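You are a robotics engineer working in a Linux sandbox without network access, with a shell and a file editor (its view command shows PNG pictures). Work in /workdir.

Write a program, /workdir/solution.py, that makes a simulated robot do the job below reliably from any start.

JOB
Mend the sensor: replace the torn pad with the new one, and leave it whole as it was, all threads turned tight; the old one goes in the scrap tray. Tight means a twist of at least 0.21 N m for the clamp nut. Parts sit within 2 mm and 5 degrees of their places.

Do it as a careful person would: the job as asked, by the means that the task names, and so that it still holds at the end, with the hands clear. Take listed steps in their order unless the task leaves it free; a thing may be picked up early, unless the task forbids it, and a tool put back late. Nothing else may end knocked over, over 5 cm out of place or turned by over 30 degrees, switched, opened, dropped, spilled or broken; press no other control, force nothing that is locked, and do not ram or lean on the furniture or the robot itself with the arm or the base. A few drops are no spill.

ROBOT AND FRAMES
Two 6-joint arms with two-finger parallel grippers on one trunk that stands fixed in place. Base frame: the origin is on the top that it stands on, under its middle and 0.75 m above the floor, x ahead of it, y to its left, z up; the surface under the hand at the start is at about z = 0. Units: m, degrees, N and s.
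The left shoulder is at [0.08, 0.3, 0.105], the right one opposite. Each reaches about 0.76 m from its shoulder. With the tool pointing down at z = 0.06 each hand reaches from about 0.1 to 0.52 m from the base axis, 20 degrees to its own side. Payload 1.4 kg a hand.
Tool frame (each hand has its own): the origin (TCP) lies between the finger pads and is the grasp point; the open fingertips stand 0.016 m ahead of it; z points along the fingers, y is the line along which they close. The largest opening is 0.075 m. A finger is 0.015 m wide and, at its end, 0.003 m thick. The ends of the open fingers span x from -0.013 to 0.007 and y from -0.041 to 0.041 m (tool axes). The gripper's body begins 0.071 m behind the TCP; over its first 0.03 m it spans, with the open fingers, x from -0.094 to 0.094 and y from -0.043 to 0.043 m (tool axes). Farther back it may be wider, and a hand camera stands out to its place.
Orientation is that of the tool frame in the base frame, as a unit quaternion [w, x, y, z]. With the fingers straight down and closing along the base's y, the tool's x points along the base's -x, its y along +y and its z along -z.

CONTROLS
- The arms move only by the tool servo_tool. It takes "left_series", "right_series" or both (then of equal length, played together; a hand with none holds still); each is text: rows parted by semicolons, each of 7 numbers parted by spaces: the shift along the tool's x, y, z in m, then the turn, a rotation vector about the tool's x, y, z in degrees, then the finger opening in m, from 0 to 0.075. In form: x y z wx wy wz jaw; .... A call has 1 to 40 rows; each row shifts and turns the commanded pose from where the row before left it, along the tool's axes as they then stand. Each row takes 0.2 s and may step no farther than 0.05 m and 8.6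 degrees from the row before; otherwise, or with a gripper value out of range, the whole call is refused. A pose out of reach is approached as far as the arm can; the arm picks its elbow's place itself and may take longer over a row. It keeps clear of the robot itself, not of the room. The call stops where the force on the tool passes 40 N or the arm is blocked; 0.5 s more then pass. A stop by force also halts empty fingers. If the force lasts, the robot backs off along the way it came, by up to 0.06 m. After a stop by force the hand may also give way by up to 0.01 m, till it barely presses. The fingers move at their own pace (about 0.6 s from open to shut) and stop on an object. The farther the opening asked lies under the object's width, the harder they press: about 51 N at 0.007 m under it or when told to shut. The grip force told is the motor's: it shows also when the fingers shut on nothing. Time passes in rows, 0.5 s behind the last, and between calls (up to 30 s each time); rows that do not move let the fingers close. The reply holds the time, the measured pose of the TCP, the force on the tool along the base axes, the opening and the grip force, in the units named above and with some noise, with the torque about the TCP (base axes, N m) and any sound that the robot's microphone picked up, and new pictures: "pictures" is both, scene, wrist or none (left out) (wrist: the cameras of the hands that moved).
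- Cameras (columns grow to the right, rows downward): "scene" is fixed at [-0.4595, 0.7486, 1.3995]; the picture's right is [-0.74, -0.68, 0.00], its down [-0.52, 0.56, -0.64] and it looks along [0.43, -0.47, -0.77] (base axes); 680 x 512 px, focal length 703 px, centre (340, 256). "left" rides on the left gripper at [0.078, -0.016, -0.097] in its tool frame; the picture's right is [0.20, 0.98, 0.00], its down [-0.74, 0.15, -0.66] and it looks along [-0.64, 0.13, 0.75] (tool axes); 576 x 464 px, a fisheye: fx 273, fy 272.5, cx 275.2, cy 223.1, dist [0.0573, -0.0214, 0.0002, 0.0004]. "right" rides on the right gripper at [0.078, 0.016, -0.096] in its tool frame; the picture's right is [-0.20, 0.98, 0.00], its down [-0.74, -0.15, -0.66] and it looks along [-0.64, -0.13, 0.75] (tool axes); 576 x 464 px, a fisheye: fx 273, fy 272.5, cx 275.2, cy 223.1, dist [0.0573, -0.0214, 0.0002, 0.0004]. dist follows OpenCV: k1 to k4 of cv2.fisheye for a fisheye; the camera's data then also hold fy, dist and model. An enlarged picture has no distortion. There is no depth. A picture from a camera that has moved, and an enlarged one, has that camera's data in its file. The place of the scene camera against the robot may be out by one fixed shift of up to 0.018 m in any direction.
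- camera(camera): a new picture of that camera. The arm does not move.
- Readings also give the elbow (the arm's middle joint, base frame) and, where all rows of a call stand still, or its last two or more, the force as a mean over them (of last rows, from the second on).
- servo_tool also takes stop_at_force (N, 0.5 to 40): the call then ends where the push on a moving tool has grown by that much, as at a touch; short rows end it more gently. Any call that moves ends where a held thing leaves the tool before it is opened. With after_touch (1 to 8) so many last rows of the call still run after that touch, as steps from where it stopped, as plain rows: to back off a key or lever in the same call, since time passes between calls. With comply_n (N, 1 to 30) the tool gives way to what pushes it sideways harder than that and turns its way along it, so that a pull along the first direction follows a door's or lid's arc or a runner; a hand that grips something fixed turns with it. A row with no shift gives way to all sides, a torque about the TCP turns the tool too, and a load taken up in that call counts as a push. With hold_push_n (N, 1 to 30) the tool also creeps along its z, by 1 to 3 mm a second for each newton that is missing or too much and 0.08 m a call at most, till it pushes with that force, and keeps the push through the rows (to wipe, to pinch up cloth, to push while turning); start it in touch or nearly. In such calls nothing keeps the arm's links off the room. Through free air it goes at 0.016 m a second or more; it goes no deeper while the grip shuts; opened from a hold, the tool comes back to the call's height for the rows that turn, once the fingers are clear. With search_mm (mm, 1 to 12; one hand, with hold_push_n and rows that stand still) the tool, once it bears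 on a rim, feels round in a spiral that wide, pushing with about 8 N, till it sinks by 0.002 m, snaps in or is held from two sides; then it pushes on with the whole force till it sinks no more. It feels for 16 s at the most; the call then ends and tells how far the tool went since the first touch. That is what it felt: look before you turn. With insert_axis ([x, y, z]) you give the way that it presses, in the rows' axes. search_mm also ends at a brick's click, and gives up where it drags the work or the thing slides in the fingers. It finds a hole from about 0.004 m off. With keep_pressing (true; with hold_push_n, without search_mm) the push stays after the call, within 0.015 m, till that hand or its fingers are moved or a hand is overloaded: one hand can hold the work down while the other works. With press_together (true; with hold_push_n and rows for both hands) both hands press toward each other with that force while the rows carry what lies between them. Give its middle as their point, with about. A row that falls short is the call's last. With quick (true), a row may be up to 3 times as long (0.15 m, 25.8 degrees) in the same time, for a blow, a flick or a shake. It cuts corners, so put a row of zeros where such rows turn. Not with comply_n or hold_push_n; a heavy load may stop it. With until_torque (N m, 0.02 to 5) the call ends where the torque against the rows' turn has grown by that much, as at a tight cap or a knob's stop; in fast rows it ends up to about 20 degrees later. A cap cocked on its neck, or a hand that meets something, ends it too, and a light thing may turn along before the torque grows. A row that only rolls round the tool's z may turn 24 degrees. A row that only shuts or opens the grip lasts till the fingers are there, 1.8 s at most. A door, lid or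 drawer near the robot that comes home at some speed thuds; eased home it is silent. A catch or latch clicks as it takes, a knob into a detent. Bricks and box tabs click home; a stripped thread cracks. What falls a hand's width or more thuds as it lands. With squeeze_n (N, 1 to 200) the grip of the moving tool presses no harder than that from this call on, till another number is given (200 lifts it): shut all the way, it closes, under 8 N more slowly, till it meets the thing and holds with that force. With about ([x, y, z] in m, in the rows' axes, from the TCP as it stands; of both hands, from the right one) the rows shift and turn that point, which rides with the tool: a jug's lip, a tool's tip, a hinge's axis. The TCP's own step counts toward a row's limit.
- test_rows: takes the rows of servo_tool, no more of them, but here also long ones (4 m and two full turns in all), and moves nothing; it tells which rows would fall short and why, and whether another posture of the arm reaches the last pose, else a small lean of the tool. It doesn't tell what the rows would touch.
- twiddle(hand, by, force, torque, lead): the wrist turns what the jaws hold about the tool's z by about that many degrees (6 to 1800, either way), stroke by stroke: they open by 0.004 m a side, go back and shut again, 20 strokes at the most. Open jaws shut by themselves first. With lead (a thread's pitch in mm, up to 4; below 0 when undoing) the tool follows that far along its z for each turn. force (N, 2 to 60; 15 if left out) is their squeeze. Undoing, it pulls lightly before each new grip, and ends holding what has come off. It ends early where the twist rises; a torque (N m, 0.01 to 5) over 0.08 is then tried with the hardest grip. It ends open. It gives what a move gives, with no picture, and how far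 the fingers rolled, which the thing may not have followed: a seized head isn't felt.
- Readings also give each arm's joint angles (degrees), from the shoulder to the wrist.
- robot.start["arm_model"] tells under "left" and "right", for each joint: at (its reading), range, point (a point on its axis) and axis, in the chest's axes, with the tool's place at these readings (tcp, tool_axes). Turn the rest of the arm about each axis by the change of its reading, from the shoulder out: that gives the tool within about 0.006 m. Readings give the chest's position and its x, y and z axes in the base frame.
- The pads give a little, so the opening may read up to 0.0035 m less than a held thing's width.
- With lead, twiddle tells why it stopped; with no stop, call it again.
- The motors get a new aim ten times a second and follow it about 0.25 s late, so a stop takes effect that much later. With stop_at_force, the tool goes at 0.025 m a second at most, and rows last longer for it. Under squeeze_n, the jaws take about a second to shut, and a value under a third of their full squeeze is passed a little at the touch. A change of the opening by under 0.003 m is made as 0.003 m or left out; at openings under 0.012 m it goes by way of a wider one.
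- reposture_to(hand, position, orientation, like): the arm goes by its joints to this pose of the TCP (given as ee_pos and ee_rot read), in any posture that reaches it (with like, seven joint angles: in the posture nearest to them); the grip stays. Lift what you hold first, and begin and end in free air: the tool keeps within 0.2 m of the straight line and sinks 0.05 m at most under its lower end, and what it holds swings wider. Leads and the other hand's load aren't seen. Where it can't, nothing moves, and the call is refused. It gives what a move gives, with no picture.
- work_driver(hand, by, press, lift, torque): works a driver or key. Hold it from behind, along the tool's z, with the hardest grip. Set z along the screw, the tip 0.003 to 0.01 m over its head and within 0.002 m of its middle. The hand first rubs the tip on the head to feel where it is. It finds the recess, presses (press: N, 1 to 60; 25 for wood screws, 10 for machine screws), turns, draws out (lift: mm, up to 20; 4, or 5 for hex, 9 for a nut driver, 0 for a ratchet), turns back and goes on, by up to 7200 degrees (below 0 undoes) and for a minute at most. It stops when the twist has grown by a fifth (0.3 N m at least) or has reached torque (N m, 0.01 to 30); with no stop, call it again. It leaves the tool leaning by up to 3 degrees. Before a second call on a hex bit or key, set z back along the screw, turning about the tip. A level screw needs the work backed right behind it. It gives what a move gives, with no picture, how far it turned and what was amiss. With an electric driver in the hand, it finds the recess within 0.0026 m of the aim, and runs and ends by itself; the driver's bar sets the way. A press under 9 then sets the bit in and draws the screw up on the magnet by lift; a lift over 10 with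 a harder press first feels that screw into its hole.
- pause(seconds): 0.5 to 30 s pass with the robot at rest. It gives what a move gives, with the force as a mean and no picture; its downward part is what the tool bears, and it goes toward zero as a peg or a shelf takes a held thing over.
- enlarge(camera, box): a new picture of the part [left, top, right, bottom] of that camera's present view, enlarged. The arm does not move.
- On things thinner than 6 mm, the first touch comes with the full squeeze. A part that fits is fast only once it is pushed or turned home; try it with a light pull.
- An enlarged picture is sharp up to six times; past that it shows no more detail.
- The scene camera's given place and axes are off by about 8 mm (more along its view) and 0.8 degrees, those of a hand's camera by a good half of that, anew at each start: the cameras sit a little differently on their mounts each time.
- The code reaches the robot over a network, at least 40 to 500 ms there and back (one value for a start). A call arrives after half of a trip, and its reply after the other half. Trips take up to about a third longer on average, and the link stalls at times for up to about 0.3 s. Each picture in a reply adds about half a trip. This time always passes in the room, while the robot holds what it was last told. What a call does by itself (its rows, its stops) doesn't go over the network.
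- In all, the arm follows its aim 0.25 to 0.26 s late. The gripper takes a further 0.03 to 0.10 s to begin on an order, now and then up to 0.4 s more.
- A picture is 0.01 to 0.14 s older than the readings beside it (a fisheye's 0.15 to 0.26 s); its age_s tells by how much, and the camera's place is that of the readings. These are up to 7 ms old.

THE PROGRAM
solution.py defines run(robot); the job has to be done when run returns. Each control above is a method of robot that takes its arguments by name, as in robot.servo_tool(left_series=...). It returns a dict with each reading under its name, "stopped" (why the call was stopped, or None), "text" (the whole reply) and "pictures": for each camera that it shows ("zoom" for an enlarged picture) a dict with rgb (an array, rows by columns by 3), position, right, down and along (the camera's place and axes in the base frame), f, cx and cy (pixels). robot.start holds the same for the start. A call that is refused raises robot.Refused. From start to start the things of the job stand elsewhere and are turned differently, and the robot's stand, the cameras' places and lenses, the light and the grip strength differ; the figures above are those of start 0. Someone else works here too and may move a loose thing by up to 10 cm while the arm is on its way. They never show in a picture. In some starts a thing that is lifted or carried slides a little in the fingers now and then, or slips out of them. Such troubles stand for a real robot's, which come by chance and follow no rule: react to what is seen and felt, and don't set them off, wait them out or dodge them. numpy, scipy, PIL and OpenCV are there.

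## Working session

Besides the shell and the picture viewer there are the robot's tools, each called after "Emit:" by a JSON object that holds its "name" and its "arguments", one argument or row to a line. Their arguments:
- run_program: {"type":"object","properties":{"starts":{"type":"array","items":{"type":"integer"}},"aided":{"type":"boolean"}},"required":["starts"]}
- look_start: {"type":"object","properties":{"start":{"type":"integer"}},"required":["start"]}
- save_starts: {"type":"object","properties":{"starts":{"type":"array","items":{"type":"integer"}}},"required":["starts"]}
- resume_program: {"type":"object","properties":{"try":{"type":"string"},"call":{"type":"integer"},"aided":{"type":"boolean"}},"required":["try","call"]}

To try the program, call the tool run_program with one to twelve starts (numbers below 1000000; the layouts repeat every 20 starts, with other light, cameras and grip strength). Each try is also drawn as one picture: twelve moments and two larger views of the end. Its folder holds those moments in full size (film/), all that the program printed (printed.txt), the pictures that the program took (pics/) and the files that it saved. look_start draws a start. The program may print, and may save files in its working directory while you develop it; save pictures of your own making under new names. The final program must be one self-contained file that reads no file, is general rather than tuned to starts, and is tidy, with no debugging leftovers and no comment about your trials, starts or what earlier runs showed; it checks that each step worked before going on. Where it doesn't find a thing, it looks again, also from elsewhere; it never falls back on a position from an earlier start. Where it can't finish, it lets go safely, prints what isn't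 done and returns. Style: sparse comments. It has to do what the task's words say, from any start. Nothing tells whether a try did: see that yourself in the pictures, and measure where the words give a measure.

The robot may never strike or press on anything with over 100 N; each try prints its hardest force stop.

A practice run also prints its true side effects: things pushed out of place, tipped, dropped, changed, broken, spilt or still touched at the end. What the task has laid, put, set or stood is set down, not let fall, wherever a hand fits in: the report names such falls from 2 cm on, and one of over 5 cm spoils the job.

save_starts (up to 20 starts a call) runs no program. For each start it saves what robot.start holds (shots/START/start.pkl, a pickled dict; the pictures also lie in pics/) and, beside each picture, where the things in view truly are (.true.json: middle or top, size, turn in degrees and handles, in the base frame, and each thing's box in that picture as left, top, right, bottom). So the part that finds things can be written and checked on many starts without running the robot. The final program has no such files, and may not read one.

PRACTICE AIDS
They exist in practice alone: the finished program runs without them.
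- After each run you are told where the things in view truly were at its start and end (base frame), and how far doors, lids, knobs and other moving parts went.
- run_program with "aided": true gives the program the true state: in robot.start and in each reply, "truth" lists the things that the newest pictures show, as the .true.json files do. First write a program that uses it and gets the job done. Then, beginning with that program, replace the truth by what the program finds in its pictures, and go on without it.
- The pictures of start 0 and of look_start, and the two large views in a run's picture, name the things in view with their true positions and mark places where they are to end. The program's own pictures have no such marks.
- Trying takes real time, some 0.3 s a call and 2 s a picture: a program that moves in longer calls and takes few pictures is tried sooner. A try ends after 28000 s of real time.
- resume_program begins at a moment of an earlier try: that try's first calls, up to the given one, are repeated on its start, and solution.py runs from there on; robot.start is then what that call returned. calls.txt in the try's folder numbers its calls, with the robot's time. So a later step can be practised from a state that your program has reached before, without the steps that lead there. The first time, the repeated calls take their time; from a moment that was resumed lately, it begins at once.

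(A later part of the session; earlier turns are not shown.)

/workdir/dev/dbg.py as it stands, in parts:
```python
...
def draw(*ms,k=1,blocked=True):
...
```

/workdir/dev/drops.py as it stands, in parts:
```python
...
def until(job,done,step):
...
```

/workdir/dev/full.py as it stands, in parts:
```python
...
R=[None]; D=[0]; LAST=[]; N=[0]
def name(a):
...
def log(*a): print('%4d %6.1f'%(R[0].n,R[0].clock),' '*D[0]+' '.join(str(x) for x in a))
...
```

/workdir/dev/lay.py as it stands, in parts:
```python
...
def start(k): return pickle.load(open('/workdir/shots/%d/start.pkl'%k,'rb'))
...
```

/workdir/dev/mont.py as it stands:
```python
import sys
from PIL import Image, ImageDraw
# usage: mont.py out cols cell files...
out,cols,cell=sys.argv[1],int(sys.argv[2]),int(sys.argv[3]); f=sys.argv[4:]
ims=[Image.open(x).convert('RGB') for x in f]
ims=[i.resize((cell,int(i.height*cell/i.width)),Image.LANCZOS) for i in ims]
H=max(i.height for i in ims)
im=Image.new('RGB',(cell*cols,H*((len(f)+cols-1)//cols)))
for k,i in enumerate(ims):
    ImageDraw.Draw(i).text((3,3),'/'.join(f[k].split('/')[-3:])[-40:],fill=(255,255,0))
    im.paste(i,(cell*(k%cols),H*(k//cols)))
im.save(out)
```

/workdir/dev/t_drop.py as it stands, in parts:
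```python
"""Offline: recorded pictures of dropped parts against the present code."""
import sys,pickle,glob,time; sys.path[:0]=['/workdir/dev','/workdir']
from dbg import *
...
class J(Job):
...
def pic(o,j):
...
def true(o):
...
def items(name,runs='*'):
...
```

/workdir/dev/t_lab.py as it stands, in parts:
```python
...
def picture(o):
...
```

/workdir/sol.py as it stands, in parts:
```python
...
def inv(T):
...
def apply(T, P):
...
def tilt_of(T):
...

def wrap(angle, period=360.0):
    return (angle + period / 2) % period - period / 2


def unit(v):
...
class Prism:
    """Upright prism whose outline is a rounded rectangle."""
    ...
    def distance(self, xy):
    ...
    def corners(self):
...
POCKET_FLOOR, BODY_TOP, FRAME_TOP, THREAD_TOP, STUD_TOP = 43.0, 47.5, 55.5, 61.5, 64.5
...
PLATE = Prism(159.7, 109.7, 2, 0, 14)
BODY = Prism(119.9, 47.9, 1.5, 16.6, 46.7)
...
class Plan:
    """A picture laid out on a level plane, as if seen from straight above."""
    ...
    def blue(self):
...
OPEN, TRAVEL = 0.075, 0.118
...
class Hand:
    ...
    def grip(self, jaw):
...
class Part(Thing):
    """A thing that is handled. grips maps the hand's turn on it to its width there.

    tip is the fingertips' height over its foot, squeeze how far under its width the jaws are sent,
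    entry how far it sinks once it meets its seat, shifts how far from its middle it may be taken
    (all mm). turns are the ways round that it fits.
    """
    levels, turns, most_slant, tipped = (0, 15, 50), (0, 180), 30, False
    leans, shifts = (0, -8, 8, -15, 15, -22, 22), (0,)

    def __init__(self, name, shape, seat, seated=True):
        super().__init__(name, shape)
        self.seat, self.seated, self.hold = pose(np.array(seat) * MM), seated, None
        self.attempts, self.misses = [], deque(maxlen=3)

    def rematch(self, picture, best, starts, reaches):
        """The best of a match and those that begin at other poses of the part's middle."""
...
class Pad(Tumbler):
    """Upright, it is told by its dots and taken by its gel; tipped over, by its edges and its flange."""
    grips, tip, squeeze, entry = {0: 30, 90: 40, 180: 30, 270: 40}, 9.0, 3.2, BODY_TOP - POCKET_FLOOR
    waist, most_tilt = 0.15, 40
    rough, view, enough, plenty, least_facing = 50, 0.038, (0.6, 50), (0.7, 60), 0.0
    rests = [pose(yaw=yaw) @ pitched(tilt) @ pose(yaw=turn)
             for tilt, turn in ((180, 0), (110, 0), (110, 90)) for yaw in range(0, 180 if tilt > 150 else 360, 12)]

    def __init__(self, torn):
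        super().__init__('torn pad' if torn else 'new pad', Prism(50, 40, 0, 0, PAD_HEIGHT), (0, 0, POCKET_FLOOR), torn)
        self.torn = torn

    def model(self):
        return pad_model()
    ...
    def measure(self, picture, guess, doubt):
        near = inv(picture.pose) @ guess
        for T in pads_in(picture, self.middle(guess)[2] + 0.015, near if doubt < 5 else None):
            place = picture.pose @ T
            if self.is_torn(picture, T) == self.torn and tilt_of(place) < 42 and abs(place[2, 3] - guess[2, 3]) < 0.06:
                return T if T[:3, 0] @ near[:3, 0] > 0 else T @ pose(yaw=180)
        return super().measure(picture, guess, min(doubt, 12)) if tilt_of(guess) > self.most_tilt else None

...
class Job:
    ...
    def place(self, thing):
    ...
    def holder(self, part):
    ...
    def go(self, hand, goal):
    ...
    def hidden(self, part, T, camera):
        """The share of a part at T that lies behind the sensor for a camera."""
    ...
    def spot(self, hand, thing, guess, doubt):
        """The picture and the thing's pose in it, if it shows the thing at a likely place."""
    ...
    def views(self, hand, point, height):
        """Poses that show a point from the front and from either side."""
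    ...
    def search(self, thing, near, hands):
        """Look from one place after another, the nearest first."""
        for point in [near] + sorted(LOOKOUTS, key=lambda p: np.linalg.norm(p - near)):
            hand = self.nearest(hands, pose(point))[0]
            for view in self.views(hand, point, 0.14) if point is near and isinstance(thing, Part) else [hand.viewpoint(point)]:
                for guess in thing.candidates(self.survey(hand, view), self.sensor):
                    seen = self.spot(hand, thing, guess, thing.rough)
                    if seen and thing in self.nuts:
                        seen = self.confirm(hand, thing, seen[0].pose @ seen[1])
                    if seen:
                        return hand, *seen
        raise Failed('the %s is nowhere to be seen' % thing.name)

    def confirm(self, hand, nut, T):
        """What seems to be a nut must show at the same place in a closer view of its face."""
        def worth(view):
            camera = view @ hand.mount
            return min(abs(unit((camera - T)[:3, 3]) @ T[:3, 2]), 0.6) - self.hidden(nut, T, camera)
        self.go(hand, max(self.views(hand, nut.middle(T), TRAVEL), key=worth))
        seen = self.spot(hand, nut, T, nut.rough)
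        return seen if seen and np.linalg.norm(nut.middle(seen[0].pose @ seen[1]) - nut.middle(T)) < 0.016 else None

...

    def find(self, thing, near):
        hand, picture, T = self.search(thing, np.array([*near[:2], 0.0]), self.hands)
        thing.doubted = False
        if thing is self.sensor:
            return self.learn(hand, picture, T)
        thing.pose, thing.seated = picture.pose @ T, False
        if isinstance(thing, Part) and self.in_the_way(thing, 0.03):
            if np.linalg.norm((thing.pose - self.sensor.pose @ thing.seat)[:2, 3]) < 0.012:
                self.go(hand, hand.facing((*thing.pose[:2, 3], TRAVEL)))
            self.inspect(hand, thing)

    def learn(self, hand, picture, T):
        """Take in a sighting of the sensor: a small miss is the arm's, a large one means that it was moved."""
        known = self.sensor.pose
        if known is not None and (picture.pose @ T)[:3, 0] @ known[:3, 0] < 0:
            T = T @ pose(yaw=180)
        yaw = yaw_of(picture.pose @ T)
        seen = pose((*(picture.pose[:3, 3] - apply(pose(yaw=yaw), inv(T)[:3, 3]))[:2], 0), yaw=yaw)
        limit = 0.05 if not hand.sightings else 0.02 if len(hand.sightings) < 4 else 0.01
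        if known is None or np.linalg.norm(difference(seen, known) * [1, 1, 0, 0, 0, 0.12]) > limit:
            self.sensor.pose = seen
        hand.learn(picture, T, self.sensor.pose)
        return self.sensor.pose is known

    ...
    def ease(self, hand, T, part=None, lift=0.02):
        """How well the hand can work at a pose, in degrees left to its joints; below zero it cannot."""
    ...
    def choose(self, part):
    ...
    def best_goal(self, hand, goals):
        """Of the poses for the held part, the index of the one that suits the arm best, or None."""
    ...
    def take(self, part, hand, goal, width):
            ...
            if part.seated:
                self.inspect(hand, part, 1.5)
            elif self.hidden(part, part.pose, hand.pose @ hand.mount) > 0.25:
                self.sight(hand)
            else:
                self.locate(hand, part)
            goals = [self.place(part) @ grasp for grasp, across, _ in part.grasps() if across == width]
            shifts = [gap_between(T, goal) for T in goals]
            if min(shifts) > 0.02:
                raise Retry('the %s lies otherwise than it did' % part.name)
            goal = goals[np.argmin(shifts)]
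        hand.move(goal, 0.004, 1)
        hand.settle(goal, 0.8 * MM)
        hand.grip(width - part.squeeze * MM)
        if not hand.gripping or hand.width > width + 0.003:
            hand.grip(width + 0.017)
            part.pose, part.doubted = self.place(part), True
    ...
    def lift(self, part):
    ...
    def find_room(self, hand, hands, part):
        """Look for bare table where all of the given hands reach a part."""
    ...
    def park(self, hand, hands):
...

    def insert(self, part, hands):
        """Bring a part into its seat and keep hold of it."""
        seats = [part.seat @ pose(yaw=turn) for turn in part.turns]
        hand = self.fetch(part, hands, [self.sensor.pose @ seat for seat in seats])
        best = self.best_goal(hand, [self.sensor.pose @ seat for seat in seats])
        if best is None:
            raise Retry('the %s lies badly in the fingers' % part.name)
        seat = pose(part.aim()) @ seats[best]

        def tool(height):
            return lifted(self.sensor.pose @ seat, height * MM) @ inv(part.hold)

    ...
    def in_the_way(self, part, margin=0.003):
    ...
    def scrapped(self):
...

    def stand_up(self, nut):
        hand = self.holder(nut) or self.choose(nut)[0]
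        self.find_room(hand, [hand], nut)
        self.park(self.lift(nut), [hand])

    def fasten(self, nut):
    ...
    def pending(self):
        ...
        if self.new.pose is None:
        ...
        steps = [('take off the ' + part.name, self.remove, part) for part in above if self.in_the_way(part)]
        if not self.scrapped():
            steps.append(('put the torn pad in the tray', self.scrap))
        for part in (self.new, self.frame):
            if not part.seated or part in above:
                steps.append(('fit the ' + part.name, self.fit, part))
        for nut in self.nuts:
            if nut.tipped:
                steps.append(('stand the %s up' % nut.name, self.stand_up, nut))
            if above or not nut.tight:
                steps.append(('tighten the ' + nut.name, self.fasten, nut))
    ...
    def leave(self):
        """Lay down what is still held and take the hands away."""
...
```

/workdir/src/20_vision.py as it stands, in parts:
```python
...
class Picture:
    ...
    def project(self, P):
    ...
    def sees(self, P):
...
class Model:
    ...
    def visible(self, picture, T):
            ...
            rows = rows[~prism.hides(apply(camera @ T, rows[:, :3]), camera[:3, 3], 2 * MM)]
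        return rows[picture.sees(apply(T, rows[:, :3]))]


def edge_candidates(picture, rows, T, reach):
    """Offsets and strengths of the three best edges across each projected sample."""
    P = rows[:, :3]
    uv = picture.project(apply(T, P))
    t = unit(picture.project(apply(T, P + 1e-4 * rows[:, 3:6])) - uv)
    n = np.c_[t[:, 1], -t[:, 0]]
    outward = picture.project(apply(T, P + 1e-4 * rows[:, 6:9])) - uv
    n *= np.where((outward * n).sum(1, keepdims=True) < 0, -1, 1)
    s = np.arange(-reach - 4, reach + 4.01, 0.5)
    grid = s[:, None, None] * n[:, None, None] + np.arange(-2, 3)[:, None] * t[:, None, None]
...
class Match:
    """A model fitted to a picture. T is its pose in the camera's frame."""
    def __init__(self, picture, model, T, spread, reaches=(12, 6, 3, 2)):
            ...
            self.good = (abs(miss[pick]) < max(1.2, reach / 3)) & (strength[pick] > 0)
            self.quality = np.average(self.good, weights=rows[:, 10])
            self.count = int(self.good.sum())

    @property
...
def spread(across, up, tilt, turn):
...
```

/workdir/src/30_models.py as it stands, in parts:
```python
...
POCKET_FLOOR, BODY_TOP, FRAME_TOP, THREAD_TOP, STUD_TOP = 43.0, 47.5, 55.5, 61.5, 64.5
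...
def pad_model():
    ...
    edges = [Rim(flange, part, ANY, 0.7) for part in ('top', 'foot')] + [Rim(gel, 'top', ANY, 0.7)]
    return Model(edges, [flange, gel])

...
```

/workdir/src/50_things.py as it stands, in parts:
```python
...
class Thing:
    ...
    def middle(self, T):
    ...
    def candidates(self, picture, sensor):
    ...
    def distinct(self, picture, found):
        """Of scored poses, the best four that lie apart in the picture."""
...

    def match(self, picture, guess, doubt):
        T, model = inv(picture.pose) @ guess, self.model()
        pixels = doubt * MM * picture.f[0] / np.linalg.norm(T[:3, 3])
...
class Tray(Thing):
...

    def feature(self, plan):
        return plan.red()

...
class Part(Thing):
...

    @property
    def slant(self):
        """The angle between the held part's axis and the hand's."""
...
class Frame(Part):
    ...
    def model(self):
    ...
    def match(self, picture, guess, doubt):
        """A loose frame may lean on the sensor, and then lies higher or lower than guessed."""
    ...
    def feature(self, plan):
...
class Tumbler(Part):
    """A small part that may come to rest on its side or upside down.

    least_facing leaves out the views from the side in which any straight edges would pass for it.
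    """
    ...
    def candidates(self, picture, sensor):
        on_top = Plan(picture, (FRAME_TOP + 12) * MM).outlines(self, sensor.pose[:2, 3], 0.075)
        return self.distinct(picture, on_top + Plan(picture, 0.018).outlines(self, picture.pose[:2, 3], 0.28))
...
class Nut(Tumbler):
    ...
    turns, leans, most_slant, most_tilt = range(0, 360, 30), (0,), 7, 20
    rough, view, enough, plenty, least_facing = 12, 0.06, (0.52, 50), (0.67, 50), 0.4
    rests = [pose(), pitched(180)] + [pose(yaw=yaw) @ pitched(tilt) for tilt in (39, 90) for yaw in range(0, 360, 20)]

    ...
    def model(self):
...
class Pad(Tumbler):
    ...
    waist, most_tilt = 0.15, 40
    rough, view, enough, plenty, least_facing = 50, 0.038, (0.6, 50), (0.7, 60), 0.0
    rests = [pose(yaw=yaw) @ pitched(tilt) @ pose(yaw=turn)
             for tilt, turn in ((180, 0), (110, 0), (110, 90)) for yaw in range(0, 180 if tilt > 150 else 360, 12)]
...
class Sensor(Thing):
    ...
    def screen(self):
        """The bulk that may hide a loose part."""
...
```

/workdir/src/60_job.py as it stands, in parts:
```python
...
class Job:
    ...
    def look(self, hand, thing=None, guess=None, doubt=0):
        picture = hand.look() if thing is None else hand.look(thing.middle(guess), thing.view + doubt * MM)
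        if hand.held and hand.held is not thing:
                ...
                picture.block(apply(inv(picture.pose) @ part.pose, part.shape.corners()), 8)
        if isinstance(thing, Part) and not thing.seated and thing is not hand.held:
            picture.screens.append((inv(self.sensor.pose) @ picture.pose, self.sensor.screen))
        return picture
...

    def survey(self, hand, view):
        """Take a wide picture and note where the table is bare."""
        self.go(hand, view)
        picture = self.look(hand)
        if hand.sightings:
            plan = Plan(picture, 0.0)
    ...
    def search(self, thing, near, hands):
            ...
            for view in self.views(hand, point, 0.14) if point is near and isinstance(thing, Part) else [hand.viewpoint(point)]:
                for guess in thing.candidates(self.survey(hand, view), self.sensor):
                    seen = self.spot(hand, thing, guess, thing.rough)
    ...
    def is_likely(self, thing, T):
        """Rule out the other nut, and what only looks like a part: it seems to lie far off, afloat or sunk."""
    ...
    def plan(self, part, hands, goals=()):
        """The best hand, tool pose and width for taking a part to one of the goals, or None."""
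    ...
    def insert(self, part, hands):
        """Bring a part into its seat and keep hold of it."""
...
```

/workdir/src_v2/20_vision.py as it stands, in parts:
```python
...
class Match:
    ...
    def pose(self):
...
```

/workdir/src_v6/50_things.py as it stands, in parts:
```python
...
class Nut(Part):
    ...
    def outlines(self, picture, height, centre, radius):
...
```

View /workdir/pics/m.png

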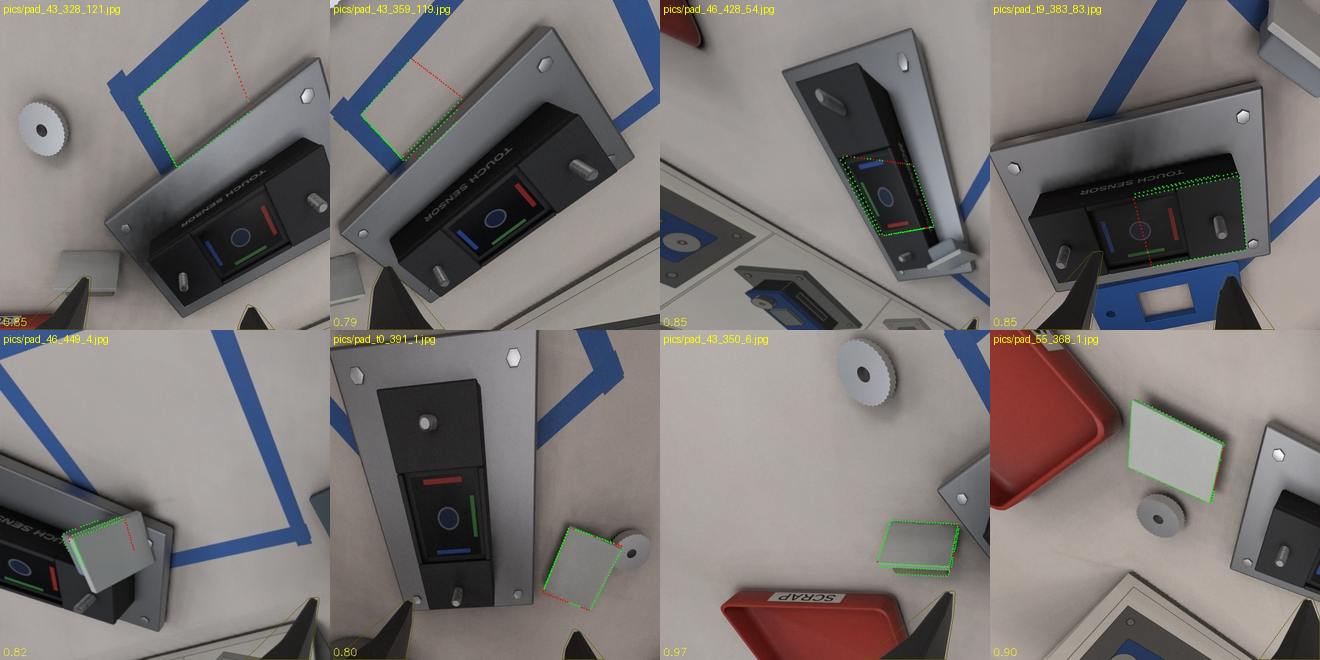

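```bash
cd /workdir; cat > /tmp/e.py <<'EOF'
import sys; sys.path.insert(0,'/workdir/dev'); from ed import F
with F('20_vision.py') as f:
    f.rep("""        return rows[picture.sees(apply(T, rows[:, :3]))]
""","""        return rows[picture.sees(apply(T, rows[:, :3]))]

    def rate(self, rows, good):
        return np.average(good, weights=rows[:, 10])


class Box(Model):
    def rate(self, rows, good):
        \"\"\"Each side has to show, or any corner would pass for the box.\"\"\"
        sides = [good[rows[:, 6:8] @ way > 0.8] for way in ((1, 0), (0, 1), (-1, 0), (0, -1))]
        return min(super().rate(rows, good), *((side.sum() + 3) / (len(side) + 5) + 0.2 for side in sides))
""")
    f.rep("""            self.quality = np.average(self.good, weights=rows[:, 10])
            self.count = int(self.good.sum())
""","""            self.quality, self.count = model.rate(rows, self.good), int(self.good.sum())
""")
with F('30_models.py') as f:
    f.rep("    return Model(edges, [flange, gel])","    return Box(edges, [flange, gel])")
with F('50_things.py') as f:
    f.cut("        on_top = Plan(picture, (FRAME_TOP","    def match(self, picture, guess, doubt):\n        best, middle","""        \"\"\"The likeliest outlines on the table, on the sensor's plate and on its top.\"\"\"
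        matches = []
        for height, centre, radius, count in ((0.017, self.pose, self.roam, 200), (0.031, sensor.pose, 0.1, 80),
                                              (0.065, sensor.pose, 0.075, 40)):
            found = sorted(Plan(picture, height).outlines(self, centre[:2, 3], radius), key=lambda item: item[0])
            matches += [Match(picture, self.model(), inv(picture.pose) @ T, spread(4, 6, 8, 6), (5, 3, 2))
                        for _, T in found[-count:]]
        return self.distinct(picture, [(match.score, picture.pose @ match.T) for match in matches])

""")
    f.rep("""    least_facing leaves out the views""","""    roam is how far it may get when it falls. least_facing leaves out the views""")
    f.rep("    rough, view, enough, plenty, least_facing = 12, 0.06, (0.52, 50), (0.67, 50), 0.4\n","    rough, view, roam, least_facing = 12, 0.06, 0.6, 0.4\n    enough, plenty = (0.52, 50), (0.67, 50)\n")
    f.rep("    rough, view, enough, plenty, least_facing = 50, 0.038, (0.6, 50), (0.7, 60), 0.0\n","    rough, view, roam, least_facing = 50, 0.038, 0.16, 0.0\n    enough, plenty = (0.6, 50), (0.75, 90)\n")
with F('60_job.py') as f:
    f.rep("""        if isinstance(thing, Part) and not thing.seated and thing is not hand.held:
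""","""        if hand.sightings and (thing is None or isinstance(thing, Part) and not thing.seated and thing is not hand.held):
""")
EOF
python /tmp/e.py; dev/build.sh
cat > dev/t_pad2.py <<'EOF'
import sys; sys.path[:0]=['/workdir/dev','/workdir']
from t_drop import *
last=None; k=0; what=sys.argv[2] if len(sys.argv)>2 else 'pad'
for r,o in items(what,sys.argv[1]):
    c,tilt=true(o)
    if c is None or tilt<45: continue
    if r!=last: k=0
    last=r; k+=o['wide']
    if k>4: continue
    j=J(o); p=pic(o,j); part=j.part; part.hold=pose()
    if o['wide']:
        t=time.time(); p.screens.append((inv(j.sensor.pose)@p.pose,j.sensor.screen)); C=Tumbler.candidates(part,p,j.sensor)
        ray=unit(c-p.pose[:3,3]); D=[np.linalg.norm(np.cross(apply(T,[0,0,.009])-p.pose[:3,3],ray))*1000 for T in C]; done=set()
        print('\n'+r[-2:],o['n'],np.round(D).astype(int),'%.0fs'%(time.time()-t),end=' ')
    else:
        for i,(G,dd) in enumerate(zip(C,D)):
            uv=p.project(apply(inv(p.pose),part.middle(G)))
            if (uv>110).all() and (uv<p.size-110).all() and i not in done:
                done.add(i); m=part.match(p,G,12); T=p.pose@m.T; e=np.linalg.norm(apply(T,[0,0,.009])-c)*1000
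                ok=m.quality>part.plenty[0] and m.count>part.plenty[1] and j.is_likely(part,T)
                print('| %d: %.2f/%d'%(i,m.quality,m.count),('OK' if e<14 else 'FALSE') if ok else ('miss' if e<14 else ''),end=' ')
                cv2.imwrite('/workdir/pics/pad_%s_%d_%d.jpg'%(r[-2:],o['n'],i),draw(m)[...,::-1])
EOF
rm pics/pad_*.jpg; (python dev/t_pad2.py '025*t4?' > /tmp/p1 & python dev/t_pad2.py '025*t[590]*' > /tmp/p2; wait); cat /tmp/p1 /tmp/p2; ls runs | grep -E '^02[0-4]' | tr '\n' ' '
```

```text
43 324 [93  8 89 59] 23s | 1: 0.91/116 OK | 2: 0.71/87  | 3: 0.61/74  | 0: 0.83/93 FALSE 
43 332 [  7  70 102  93] 21s | 1: 0.64/86  | 2: 0.73/98  | 3: 0.63/61  | 0: 0.93/127 OK 
43 340 [ 7 44 72 76] 21s | 0: 0.90/150 OK | 1: 0.76/61  | 2: 0.76/48  | 3: 0.76/88  
43 348 [ 7 89 63 63] 24s | 1: 0.80/92 FALSE | 2: 0.50/60  | 3: 0.76/28  | 0: 0.97/150 OK 
44 373 [104   5 186  94] 22s | 0: 0.80/108 FALSE | 3: 0.76/103 FALSE | 2: 0.64/48  
44 381 [ 7 86 82 89] 22s | 1: 0.72/86  | 2: 0.60/70  | 3: 0.55/58  | 0: 0.93/125 OK 
44 389 [104   7  17  86] 20s | 3: 0.80/85  | 1: 0.97/117 OK | 0: 0.98/113 FALSE 
44 397 [ 86   6  87 117] 21s | 0: 0.90/122 FALSE | 2: 0.66/58  | 3: 0.44/60  
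46 415 [ 51 133   3 180] 22s | 2: 0.80/114 OK 
46 423 [  2  64 136  39] 20s | 2: 0.50/61  | 1: 0.67/92  
46 431 [162  54 106 108] 21s | 0: 0.42/51  | 2: 0.45/55  | 3: 0.45/54  
46 439 [  1  42  38 188] 18s | 0: 0.80/137 OK 
t0 371 [ 60  59 121   3] 21s | 0: 0.86/90  | 1: 0.71/101  | 3: 0.72/101 miss | 2: 0.63/76  
t0 379 [  1  85 107  87] 23s | 1: 0.80/55  | 3: 0.76/95 FALSE | 0: 0.64/97 miss | 2: 0.61/78  
t0 387 [26 71 82 90] 23s | 0: 0.64/77  | 1: 0.65/83  | 2: 0.65/77  | 3: 0.80/65  
t0 395 [76 62 81  4] 22s | 1: 0.77/79  | 3: 0.97/131 OK | 0: 0.98/113 FALSE | 2: 0.69/76  
55 342 [  0  73  79 122] 20s | 1: 0.62/80  | 2: 0.56/68  | 0: 1.00/135 OK | 3: 0.69/81  
55 350 [  3  59  48 193] 23s | 1: 0.72/73  | 2: 0.78/63  | 3: 0.47/57  | 0: 1.00/90 miss 
55 358 [ 3 45 88 59] 23s | 0: 0.93/137 OK | 1: 0.51/63  | 3: 0.62/97  
55 366 [  2 104 166 141] 23s | 1: 0.76/112 FALSE | 2: 0.44/53  | 3: 0.79/70  | 0: 0.87/122 OK 
t9 358 [  4 131  77 101] 22s | 0: 0.96/153 OK | 1: 0.72/86  | 2: 0.71/85  | 3: 0.78/128 FALSE 
t9 366 [ 76 146 100   5] 19s | 3: 0.80/100  | 0: 0.83/112 FALSE | 1: 0.45/74  | 2: 0.75/82  
t9 374 [  2  51 123   5] 18s | 0: 0.97/155 OK | 1: 0.69/84  | 3: 0.73/88  
t9 382 [  2  94 138 142] 22s | 1: 0.46/56  | 2: 0.75/90  | 3: 0.52/81  020_start1 020_start13 020_start15 020_start4 020_start6 020_start8 021_start1 021_start10 021_start13 021_start15 021_start4 021_start8 022_start41 022_start42 022_start43 022_start44 022_start46 022_start48 022_start50 022_start51 022_start52 022_start54 022_start55 022_start58 023_start41 023_start42 023_start43 023_start44 023_start46 023_start48 023_start50 023_start51 023_start52 023_start54 023_start55 023_start58 024_start48 
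```

```bash
cd /workdir; python dev/mont.py pics/m.png 4 320 pics/pad_43_32[5-9]_0.jpg pics/pad_43_3[45][09]_1.jpg pics/pad_44_37?_[03].jpg pics/pad_44_39?_0.jpg pics/pad_t0_38[0-5]_3.jpg pics/pad_55_36[7-9]_1.jpg pics/pad_t9_36[0-4]_3.jpg pics/pad_t9_3[67][0789]_0.jpg 2>&1 | tail -1
```

```text
(no output)
```

View /workdir/pics/m.png

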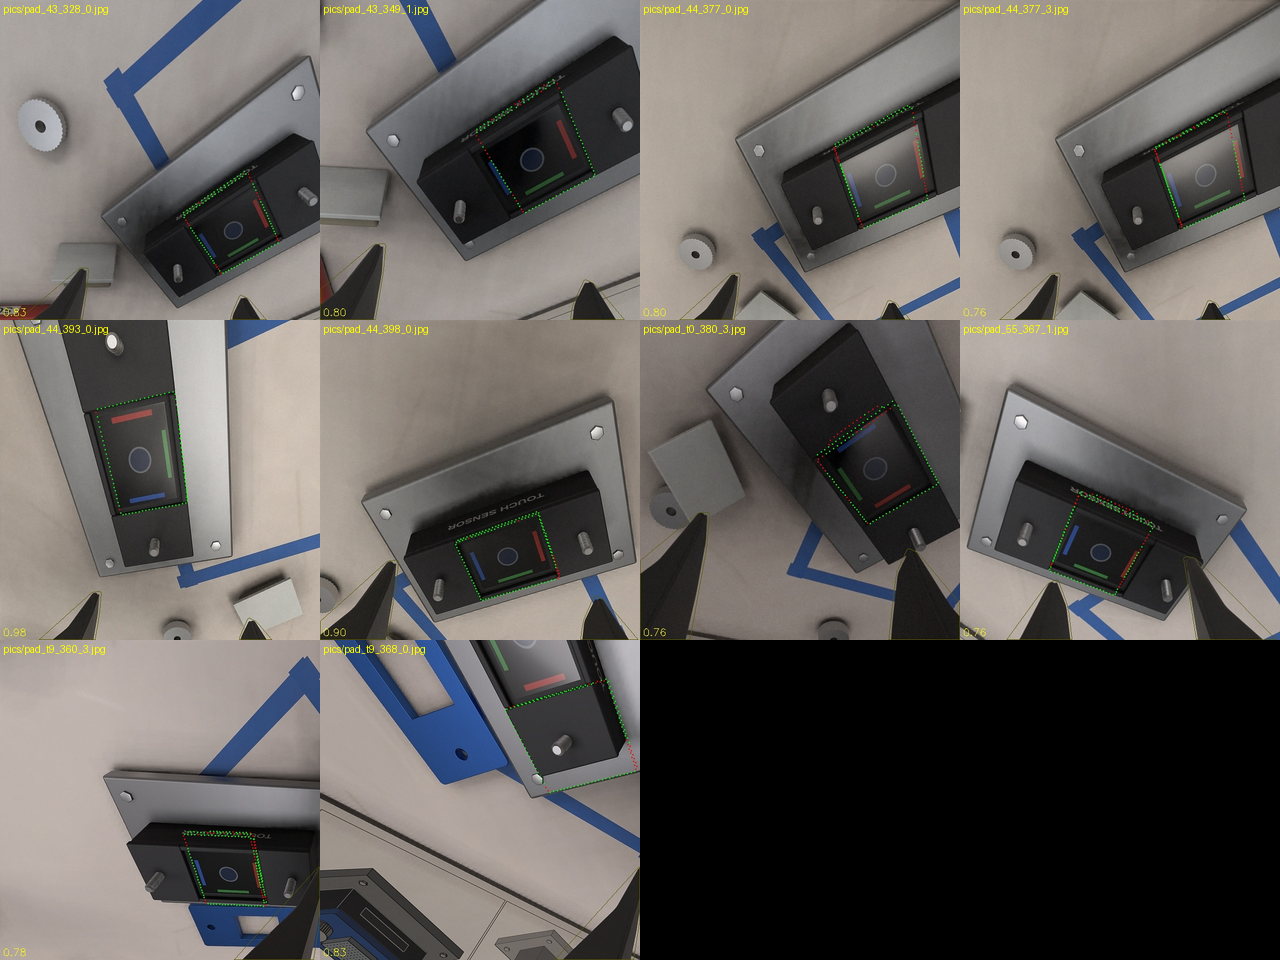

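```bash
cd /workdir; cat > /tmp/e.py <<'EOF'
import sys; sys.path.insert(0,'/workdir/dev'); from ed import F
with F('50_things.py') as f:
    f.cut("    @property\n    def screen(self)","    def feature(self, plan):\n        return plan.blue() if",'''    def screen(self, part):
        """The bulk within and behind which a loose part's edges don't count. The pocket's would pass for a pad's."""
        top = STUD_TOP if isinstance(part, Pad) else FRAME_TOP if self.frame.seated else BODY_TOP
        return Prism(120, 54 if self.frame.seated else 48, 2, 0, top - 4)

''')
    f.cut("        \"\"\"The likeliest outlines","    def match(self, picture, guess, doubt):\n        best, middle","""        \"\"\"The likeliest outlines on the table, on the sensor's plate and on its top.\"\"\"
        matches = []
        for height, centre, radius, count in ((0.017, self.pose, self.roam, 200), (0.031, sensor.pose, 0.1, 80),
                                              (0.065, sensor.pose, 0.075, 40)):
            found = sorted(Plan(picture, height).outlines(self, centre[:2, 3], radius), key=lambda item: item[0])
            matches += [Match(picture, self.model(), inv(picture.pose) @ T, spread(4, 6, 8, 6), (5, 3, 2))
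                        for _, T in found[-count:]]
        return self.distinct(picture, [(match.score, picture.pose @ match.T) for match in matches])

""")
with F('60_job.py') as f:
    f.rep("picture = hand.look() if thing is None else","picture = hand.look() if guess is None else")
    f.rep("""        if hand.sightings and (thing is None or isinstance(thing, Part) and not thing.seated and thing is not hand.held):
            picture.screens.append((inv(self.sensor.pose) @ picture.pose, self.sensor.screen))
""","""        if isinstance(thing, Part) and not thing.seated and thing is not hand.held:
            picture.screens.append((inv(self.sensor.pose) @ picture.pose, self.sensor.screen(thing)))
""")
    f.rep("def survey(self, hand, view):","def survey(self, hand, view, thing=None):")
    f.rep("        picture = self.look(hand)\n","        picture = self.look(hand, thing)\n")
    f.rep("self.survey(hand, view), self.sensor)","self.survey(hand, view, thing), self.sensor)")
EOF
python /tmp/e.py; dev/build.sh; sed -i 's/j.sensor.screen)/j.sensor.screen(j.part))/' dev/t_drop.py dev/t_pad2.py
rm pics/pad_*.jpg; (python dev/t_pad2.py '025*t4?' > /tmp/p1 & python dev/t_pad2.py '025*t[590]*' > /tmp/p2; wait); cat /tmp/p1 /tmp/p2 | sed -E 's/\| [0-9]: 0\.[0-6][0-9]\/[0-9]+  //g'; cat dev/drops.py
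```

```text
43 324 [  8  89  59 126] 18s | 0: 0.91/116 OK | 1: 0.71/87  | 3: 0.79/115 FALSE 
43 332 [  7  70 102  94] 20s | 2: 0.75/95  | 0: 0.93/127 OK 
43 340 [ 7 76 74 52] 22s | 0: 0.92/148 OK 
43 348 [ 7 89 63 80] 23s | 1: 0.81/89  | 0: 0.97/150 OK 
44 373 [  5  97 186 134] 22s 
44 381 [ 7 83 82 78] 21s | 1: 0.74/86  | 0: 0.93/125 OK 
44 389 [  7 104  17  85] 22s | 0: 0.97/117 OK 
44 397 [ 86   6 117 107] 20s | 0: 0.73/106  
46 415 [ 51 133   3  80] 21s | 2: 0.80/114 OK 
46 423 [  2  57 136  39] 20s | 1: 0.79/97 FALSE 
46 431 [162  54 106 108] 20s 
46 439 [  2  42  38 188] 21s | 0: 0.84/127 OK 
t0 371 [60 60  3 60] 17s | 0: 0.86/90  | 1: 0.73/68  | 2: 0.72/101 miss 
t0 379 [ 1 82 85 76] 21s | 1: 0.72/89  | 3: 0.80/60  | 0: 0.64/97 miss | 2: 0.73/51  
t0 387 [ 26  71 102 100] 23s | 1: 0.70/89  
t0 395 [62  4 65 80] 22s | 0: 0.77/79  | 1: 0.97/131 OK 
55 342 [  0  73  79 122] 23s | 0: 1.00/135 OK 
55 350 [  3  59  48 193] 25s | 1: 0.72/73  | 2: 0.78/63  | 0: 1.00/90 miss 
55 358 [  3  88  59 105] 22s | 0: 0.93/137 OK | 3: 0.76/65  
55 366 [  2 104 166 136] 23s | 1: 0.76/112 FALSE | 3: 0.74/67  | 0: 0.87/122 OK 
t9 358 [  4 131  77 101] 23s | 0: 0.96/153 OK | 1: 0.72/86  | 2: 0.71/85  | 3: 0.77/118 FALSE 
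t9 366 [ 76 102 146   5] 20s | 3: 0.80/100  | 0: 0.72/89  | 1: 0.78/76  
t9 374 [ 2 51  5 83] 21s | 0: 0.97/155 OK | 2: 0.73/88  | 3: 0.70/69  
t9 382 [  2  94 138 142] 20s | 2: 0.75/90  """Dev only: lets go of a nut on purpose, in many ways, and has the program recover it."""
import sol, full, numpy as np
from full import log, name, trace
from sol import *
trace(Job,'hover',False,lambda s,a,r:'tool '+name(a[0].aim@DOWN))
def truth(robot,job,hand):
    r=robot.camera(camera='scene')
    log('TRUTH',[(t['centre'],t['tilt']) for t in r.get('truth',[]) if t['name']=='clamp nut'])
def until(job,done,step):
    for k in range(16):
        try:
            job.recover()
            if done(): return
            step()
        except Retry as e: print('Looking again:',e)
    raise Failed('too many')
def run(robot):
    full.R[0]=robot; job=Job(robot)
    rng=np.random.default_rng(int(abs(robot.start['pictures']['scene']['rgb'].astype(float).sum()))%100000)
    until(job,lambda:job.new.pose is not None,job.prepare)
    nut=job.nuts[rng.integers(2)]
    until(job,lambda:not job.in_the_way(nut),lambda:job.remove(nut))
    for k in range(5):
        kind=['sensor','table'][k%2]; lean=rng.choice([0,0,15]) if kind=='sensor' else rng.choice([-36,36])
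        log('=== DROP',k,kind,lean)
        def take():
            if kind=='table':
                for hand in job.nearest(job.hands,nut.pose):
                    Ts=[pose(nut.middle(nut.pose),yaw=y)@pitched(lean)@DOWN@pose((0,0,(4-TIP)*MM)) for y in range(0,360,20)]
                    e=[job.ease_of_taking(hand,T,nut,.0275) for T in Ts]
                    if max(e)>5:
                        T=Ts[int(np.argmax(e))]; g=inv(nut.pose)@T; nut.grasps=lambda:[(g,.0275,1)]
                        try: return job.take(nut,hand,T,.0275)
                        finally: del nut.grasps
            job.lift(nut)
        until(job,lambda:job.holder(nut),take)
        hand=job.holder(nut)
        for _ in range(300):
            if kind=='sensor': p=apply(job.sensor.pose,[np.sign(nut.seat[0,3])*rng.uniform(0.02,.085),rng.uniform(-.06,.06),.084+.015])
            else: p=np.r_[job.free_spot([hand],nut)+rng.uniform(-.02,.02,2),.042+.015]
            T=pose(p,yaw=rng.uniform(0,360))@pitched(-lean)@DOWN@pose((0,0,(4-TIP)*MM))
            if job.ease(hand,T)>3: break
        try:
            job.go(hand,T); hand.grip(.05)
        except Retry as e: print('dropped:',e)
        robot.pause(seconds=3); t0=robot.clock
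        truth(robot,job,hand)
        try:
            until(job,lambda:not nut.tipped and not job.in_the_way(nut),lambda:job.stand_up(nut))
        except Failed as e:
            print('FAILED:',e); truth(robot,job,hand); break
        log('=== RECOVERED in %.0f s'%(robot.clock-t0),name(nut.pose)); truth(robot,job,hand)
    job.leave(); log('END')
```

```bash
cd /workdir; cat > /tmp/e.py <<'EOF'
import sys; sys.path.insert(0,'/workdir/dev'); from ed import F
with F('10_geometry.py') as f:
    f.rep("""def wrap(angle""","""def way_round(T, like):
    \"\"\"T, or T turned by half a turn, whichever is more like another pose.\"\"\"
    return T if like is None or T[:3, 0] @ like[:3, 0] > 0 else T @ pose(yaw=180)


def wrap(angle""")
with F('50_things.py') as f:
    f.rep("(0.6, 50), (0.75, 90)","(0.6, 50), (0.81, 100)")
    f.rep("return T if T[:3, 0] @ near[:3, 0] > 0 else T @ pose(yaw=180)","return way_round(T, near)")
with F('60_job.py') as f:
    f.rep("""                    if seen and thing in self.nuts:
""","""                    if seen and (thing in self.nuts or isinstance(thing, Pad) and tilt_of(guess) > thing.most_tilt):
""")
    f.cut("    def confirm(self, hand, nut, T):","    def find(self, thing, near)",'''    def confirm(self, hand, part, T):
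        """What seems to be a part by its outline must show at the same place in a closer view of its face."""
        def worth(view):
            camera = view @ hand.mount
            return min(abs(unit((camera - T)[:3, 3]) @ T[:3, 2]), 0.6) - self.hidden(part, T, camera)
        self.go(hand, max(self.views(hand, part.middle(T), TRAVEL), key=worth))
        seen = self.spot(hand, part, T, 12)
        return seen if seen and np.linalg.norm(part.middle(seen[0].pose @ seen[1]) - part.middle(T)) < 0.016 else None

    def is_likely(self, thing, T):
        """Rule out a part's twin, and what only looks like it: that seems to lie far off, afloat or sunk."""
        if not isinstance(thing, Part):
            return True
        twins = [self.place(other) for other in self.things if type(other) is type(thing) and other is not thing]
        if thing in self.nuts or tilt_of(T) > thing.most_tilt:
            if T[0, 3] > 0.48 or any(np.linalg.norm((twin - T)[:2, 3]) < 0.017 for twin in twins):
                return False
        P = apply(inv(self.sensor.pose) @ T, thing.shape.corners())
        sunk = (BODY.top * (BODY.distance(P[:, :2]) < -0.012) - P[:, 2]).max()
        return sunk < 0.018 and P[:, 2].min() < (0.085 if PLATE.distance(P[:, :2]).min() < 0 else 0.03)

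''')
    f.rep("        thing.pose, thing.seated = picture.pose @ T, False\n        if isinstance","        thing.pose, thing.seated = way_round(picture.pose @ T, thing.pose), False\n        if isinstance")
    f.rep("""        if known is not None and (picture.pose @ T)[:3, 0] @ known[:3, 0] < 0:
            T = T @ pose(yaw=180)
""","""        T = inv(picture.pose) @ way_round(picture.pose @ T, known)
""")
    f.rep("            if min(shifts) > 0.02:","            if min(shifts, default=1.0) > 0.02:")
    f.rep("""    def insert(self, part, hands):
        \"\"\"Bring a part into its seat and keep hold of it.\"\"\"
        seats = [part.seat @ pose(yaw=turn) for turn in part.turns]
""","""    def seats(self, part):
        \"\"\"The poses in which a part fits. The frame goes back the way round that it was, if a hand can do that.\"\"\"
        hand, as_before = self.holder(part), [self.sensor.pose @ part.seat]
        if part is self.frame and (self.best_goal(hand, as_before) == 0 if hand else self.plan(part, self.hands, as_before)):
            return [part.seat]
        return [part.seat @ pose(yaw=turn) for turn in part.turns]

    def insert(self, part, hands):
        \"\"\"Bring a part into its seat and keep hold of it.\"\"\"
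        seats = self.seats(part)
""")
    f.rep("""    def stand_up(self, nut):
        hand = self.holder(nut) or self.choose(nut)[0]
        self.find_room(hand, [hand], nut)
        self.park(self.lift(nut), [hand])
""","""    def stand_up(self, part):
        hand = self.holder(part) or self.choose(part)[0]
        self.find_room(hand, [hand], part)
        self.park(self.lift(part), [hand])
""")
    f.rep("""        if not self.scrapped():
            steps.append(('put the torn pad in the tray', self.scrap))
        for part in (self.new, self.frame):
""","""        for part in [self.new, *self.nuts] + ([] if self.scrapped() else [self.old]):
            if part.tipped:
                steps.append(('stand the %s up' % part.name, self.stand_up, part))
        if not self.scrapped():
            steps.append(('put the torn pad in the tray', self.scrap))
        for part in (self.new, self.frame):
""")
    f.rep("""            if nut.tipped:
                steps.append(('stand the %s up' % nut.name, self.stand_up, nut))
""","")
with F('50_things.py') as f:
    f.rep("    levels, turns, most_slant, tipped = (0, 15, 50), (0, 180), 30, False\n","    levels, turns, most_slant, most_tilt = (0, 15, 50), (0, 180), 30, 40\n")
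    f.rep("    waist, most_tilt = 0.15, 40\n    rough, view, roam, least_facing = 50, 0.038, 0.16, 0.0\n","    rough, view, waist, roam, least_facing = 50, 0.038, 0.15, 0.16, 0.0\n")
EOF
python /tmp/e.py; dev/build.sh; grep -n "def remove" -A10 src/60_job.py
cat > dev/drops3.py <<'EOF'
"""Dev only: lets go of the new pad or a nut on purpose beside the sensor, and has the program recover it."""
import sol, full, numpy as np
from full import log, name, trace
from sol import *
from drops import until
def truth(robot,what):
    r=robot.camera(camera='scene')
    log('TRUTH',[(t['centre'],t['tilt']) for t in r.get('truth',[]) if t['name']==what])
def run(robot):
    full.R[0]=robot; job=Job(robot)
    rng=np.random.default_rng(int(abs(robot.start['pictures']['scene']['rgb'].astype(float).sum()))%100000)
    until(job,lambda:job.new.pose is not None,job.prepare)
    pad=job.new
    for k in range(4):
        until(job,lambda:job.holder(pad),lambda:job.lift(pad))
        hand=job.holder(pad)
        for _ in range(3000):
            p=np.array([rng.choice([-1,1])*rng.uniform(0.0,.095),rng.choice([-1,1])*rng.uniform(0.0,.07),.084])
            T=job.sensor.pose@pose(p,yaw=rng.uniform(0,360))@inv(pad.hold)
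            if -0.006<PLATE.distance(p[:2])<0.014 and job.ease(hand,T)>3: break
        log('=== DROP',k,name(p))
        try:
            job.go(hand,T); hand.grip(hand.width+.02)
        except Retry as e: print('dropped:',e)
        robot.pause(seconds=3); t0=robot.clock
        truth(robot,'pad')
        try:
            until(job,lambda:not pad.tipped and not job.in_the_way(pad),lambda:job.stand_up(pad))
        except Failed as e:
            print('FAILED:',e); truth(robot,'pad'); break
        log('=== RECOVERED in %.0f s'%(robot.clock-t0),name(pad.pose)); truth(robot,'pad')
    job.leave(); log('END')
EOF
dev/stub.sh drops3; cat solution.py
```

```text
546:    def remove(self, part):
547-        if not self.holder(part):
548-            screwed = part.seated and part in self.nuts
549-            hand = self.hand_for(part) if screwed else self.choose(part)[0]
550-            self.find_room(hand, [hand], part)
551-            if screwed:
552-                self.undo(part, hand)
553-        hand = self.lift(part)
554-        self.park(hand, [hand])
555-
556-    def scrapped(self):
import sys
sys.path[:0]=['/workdir/dev','/workdir']
import harness, drops3
def run(robot): harness.go(robot,drops3.run)
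```

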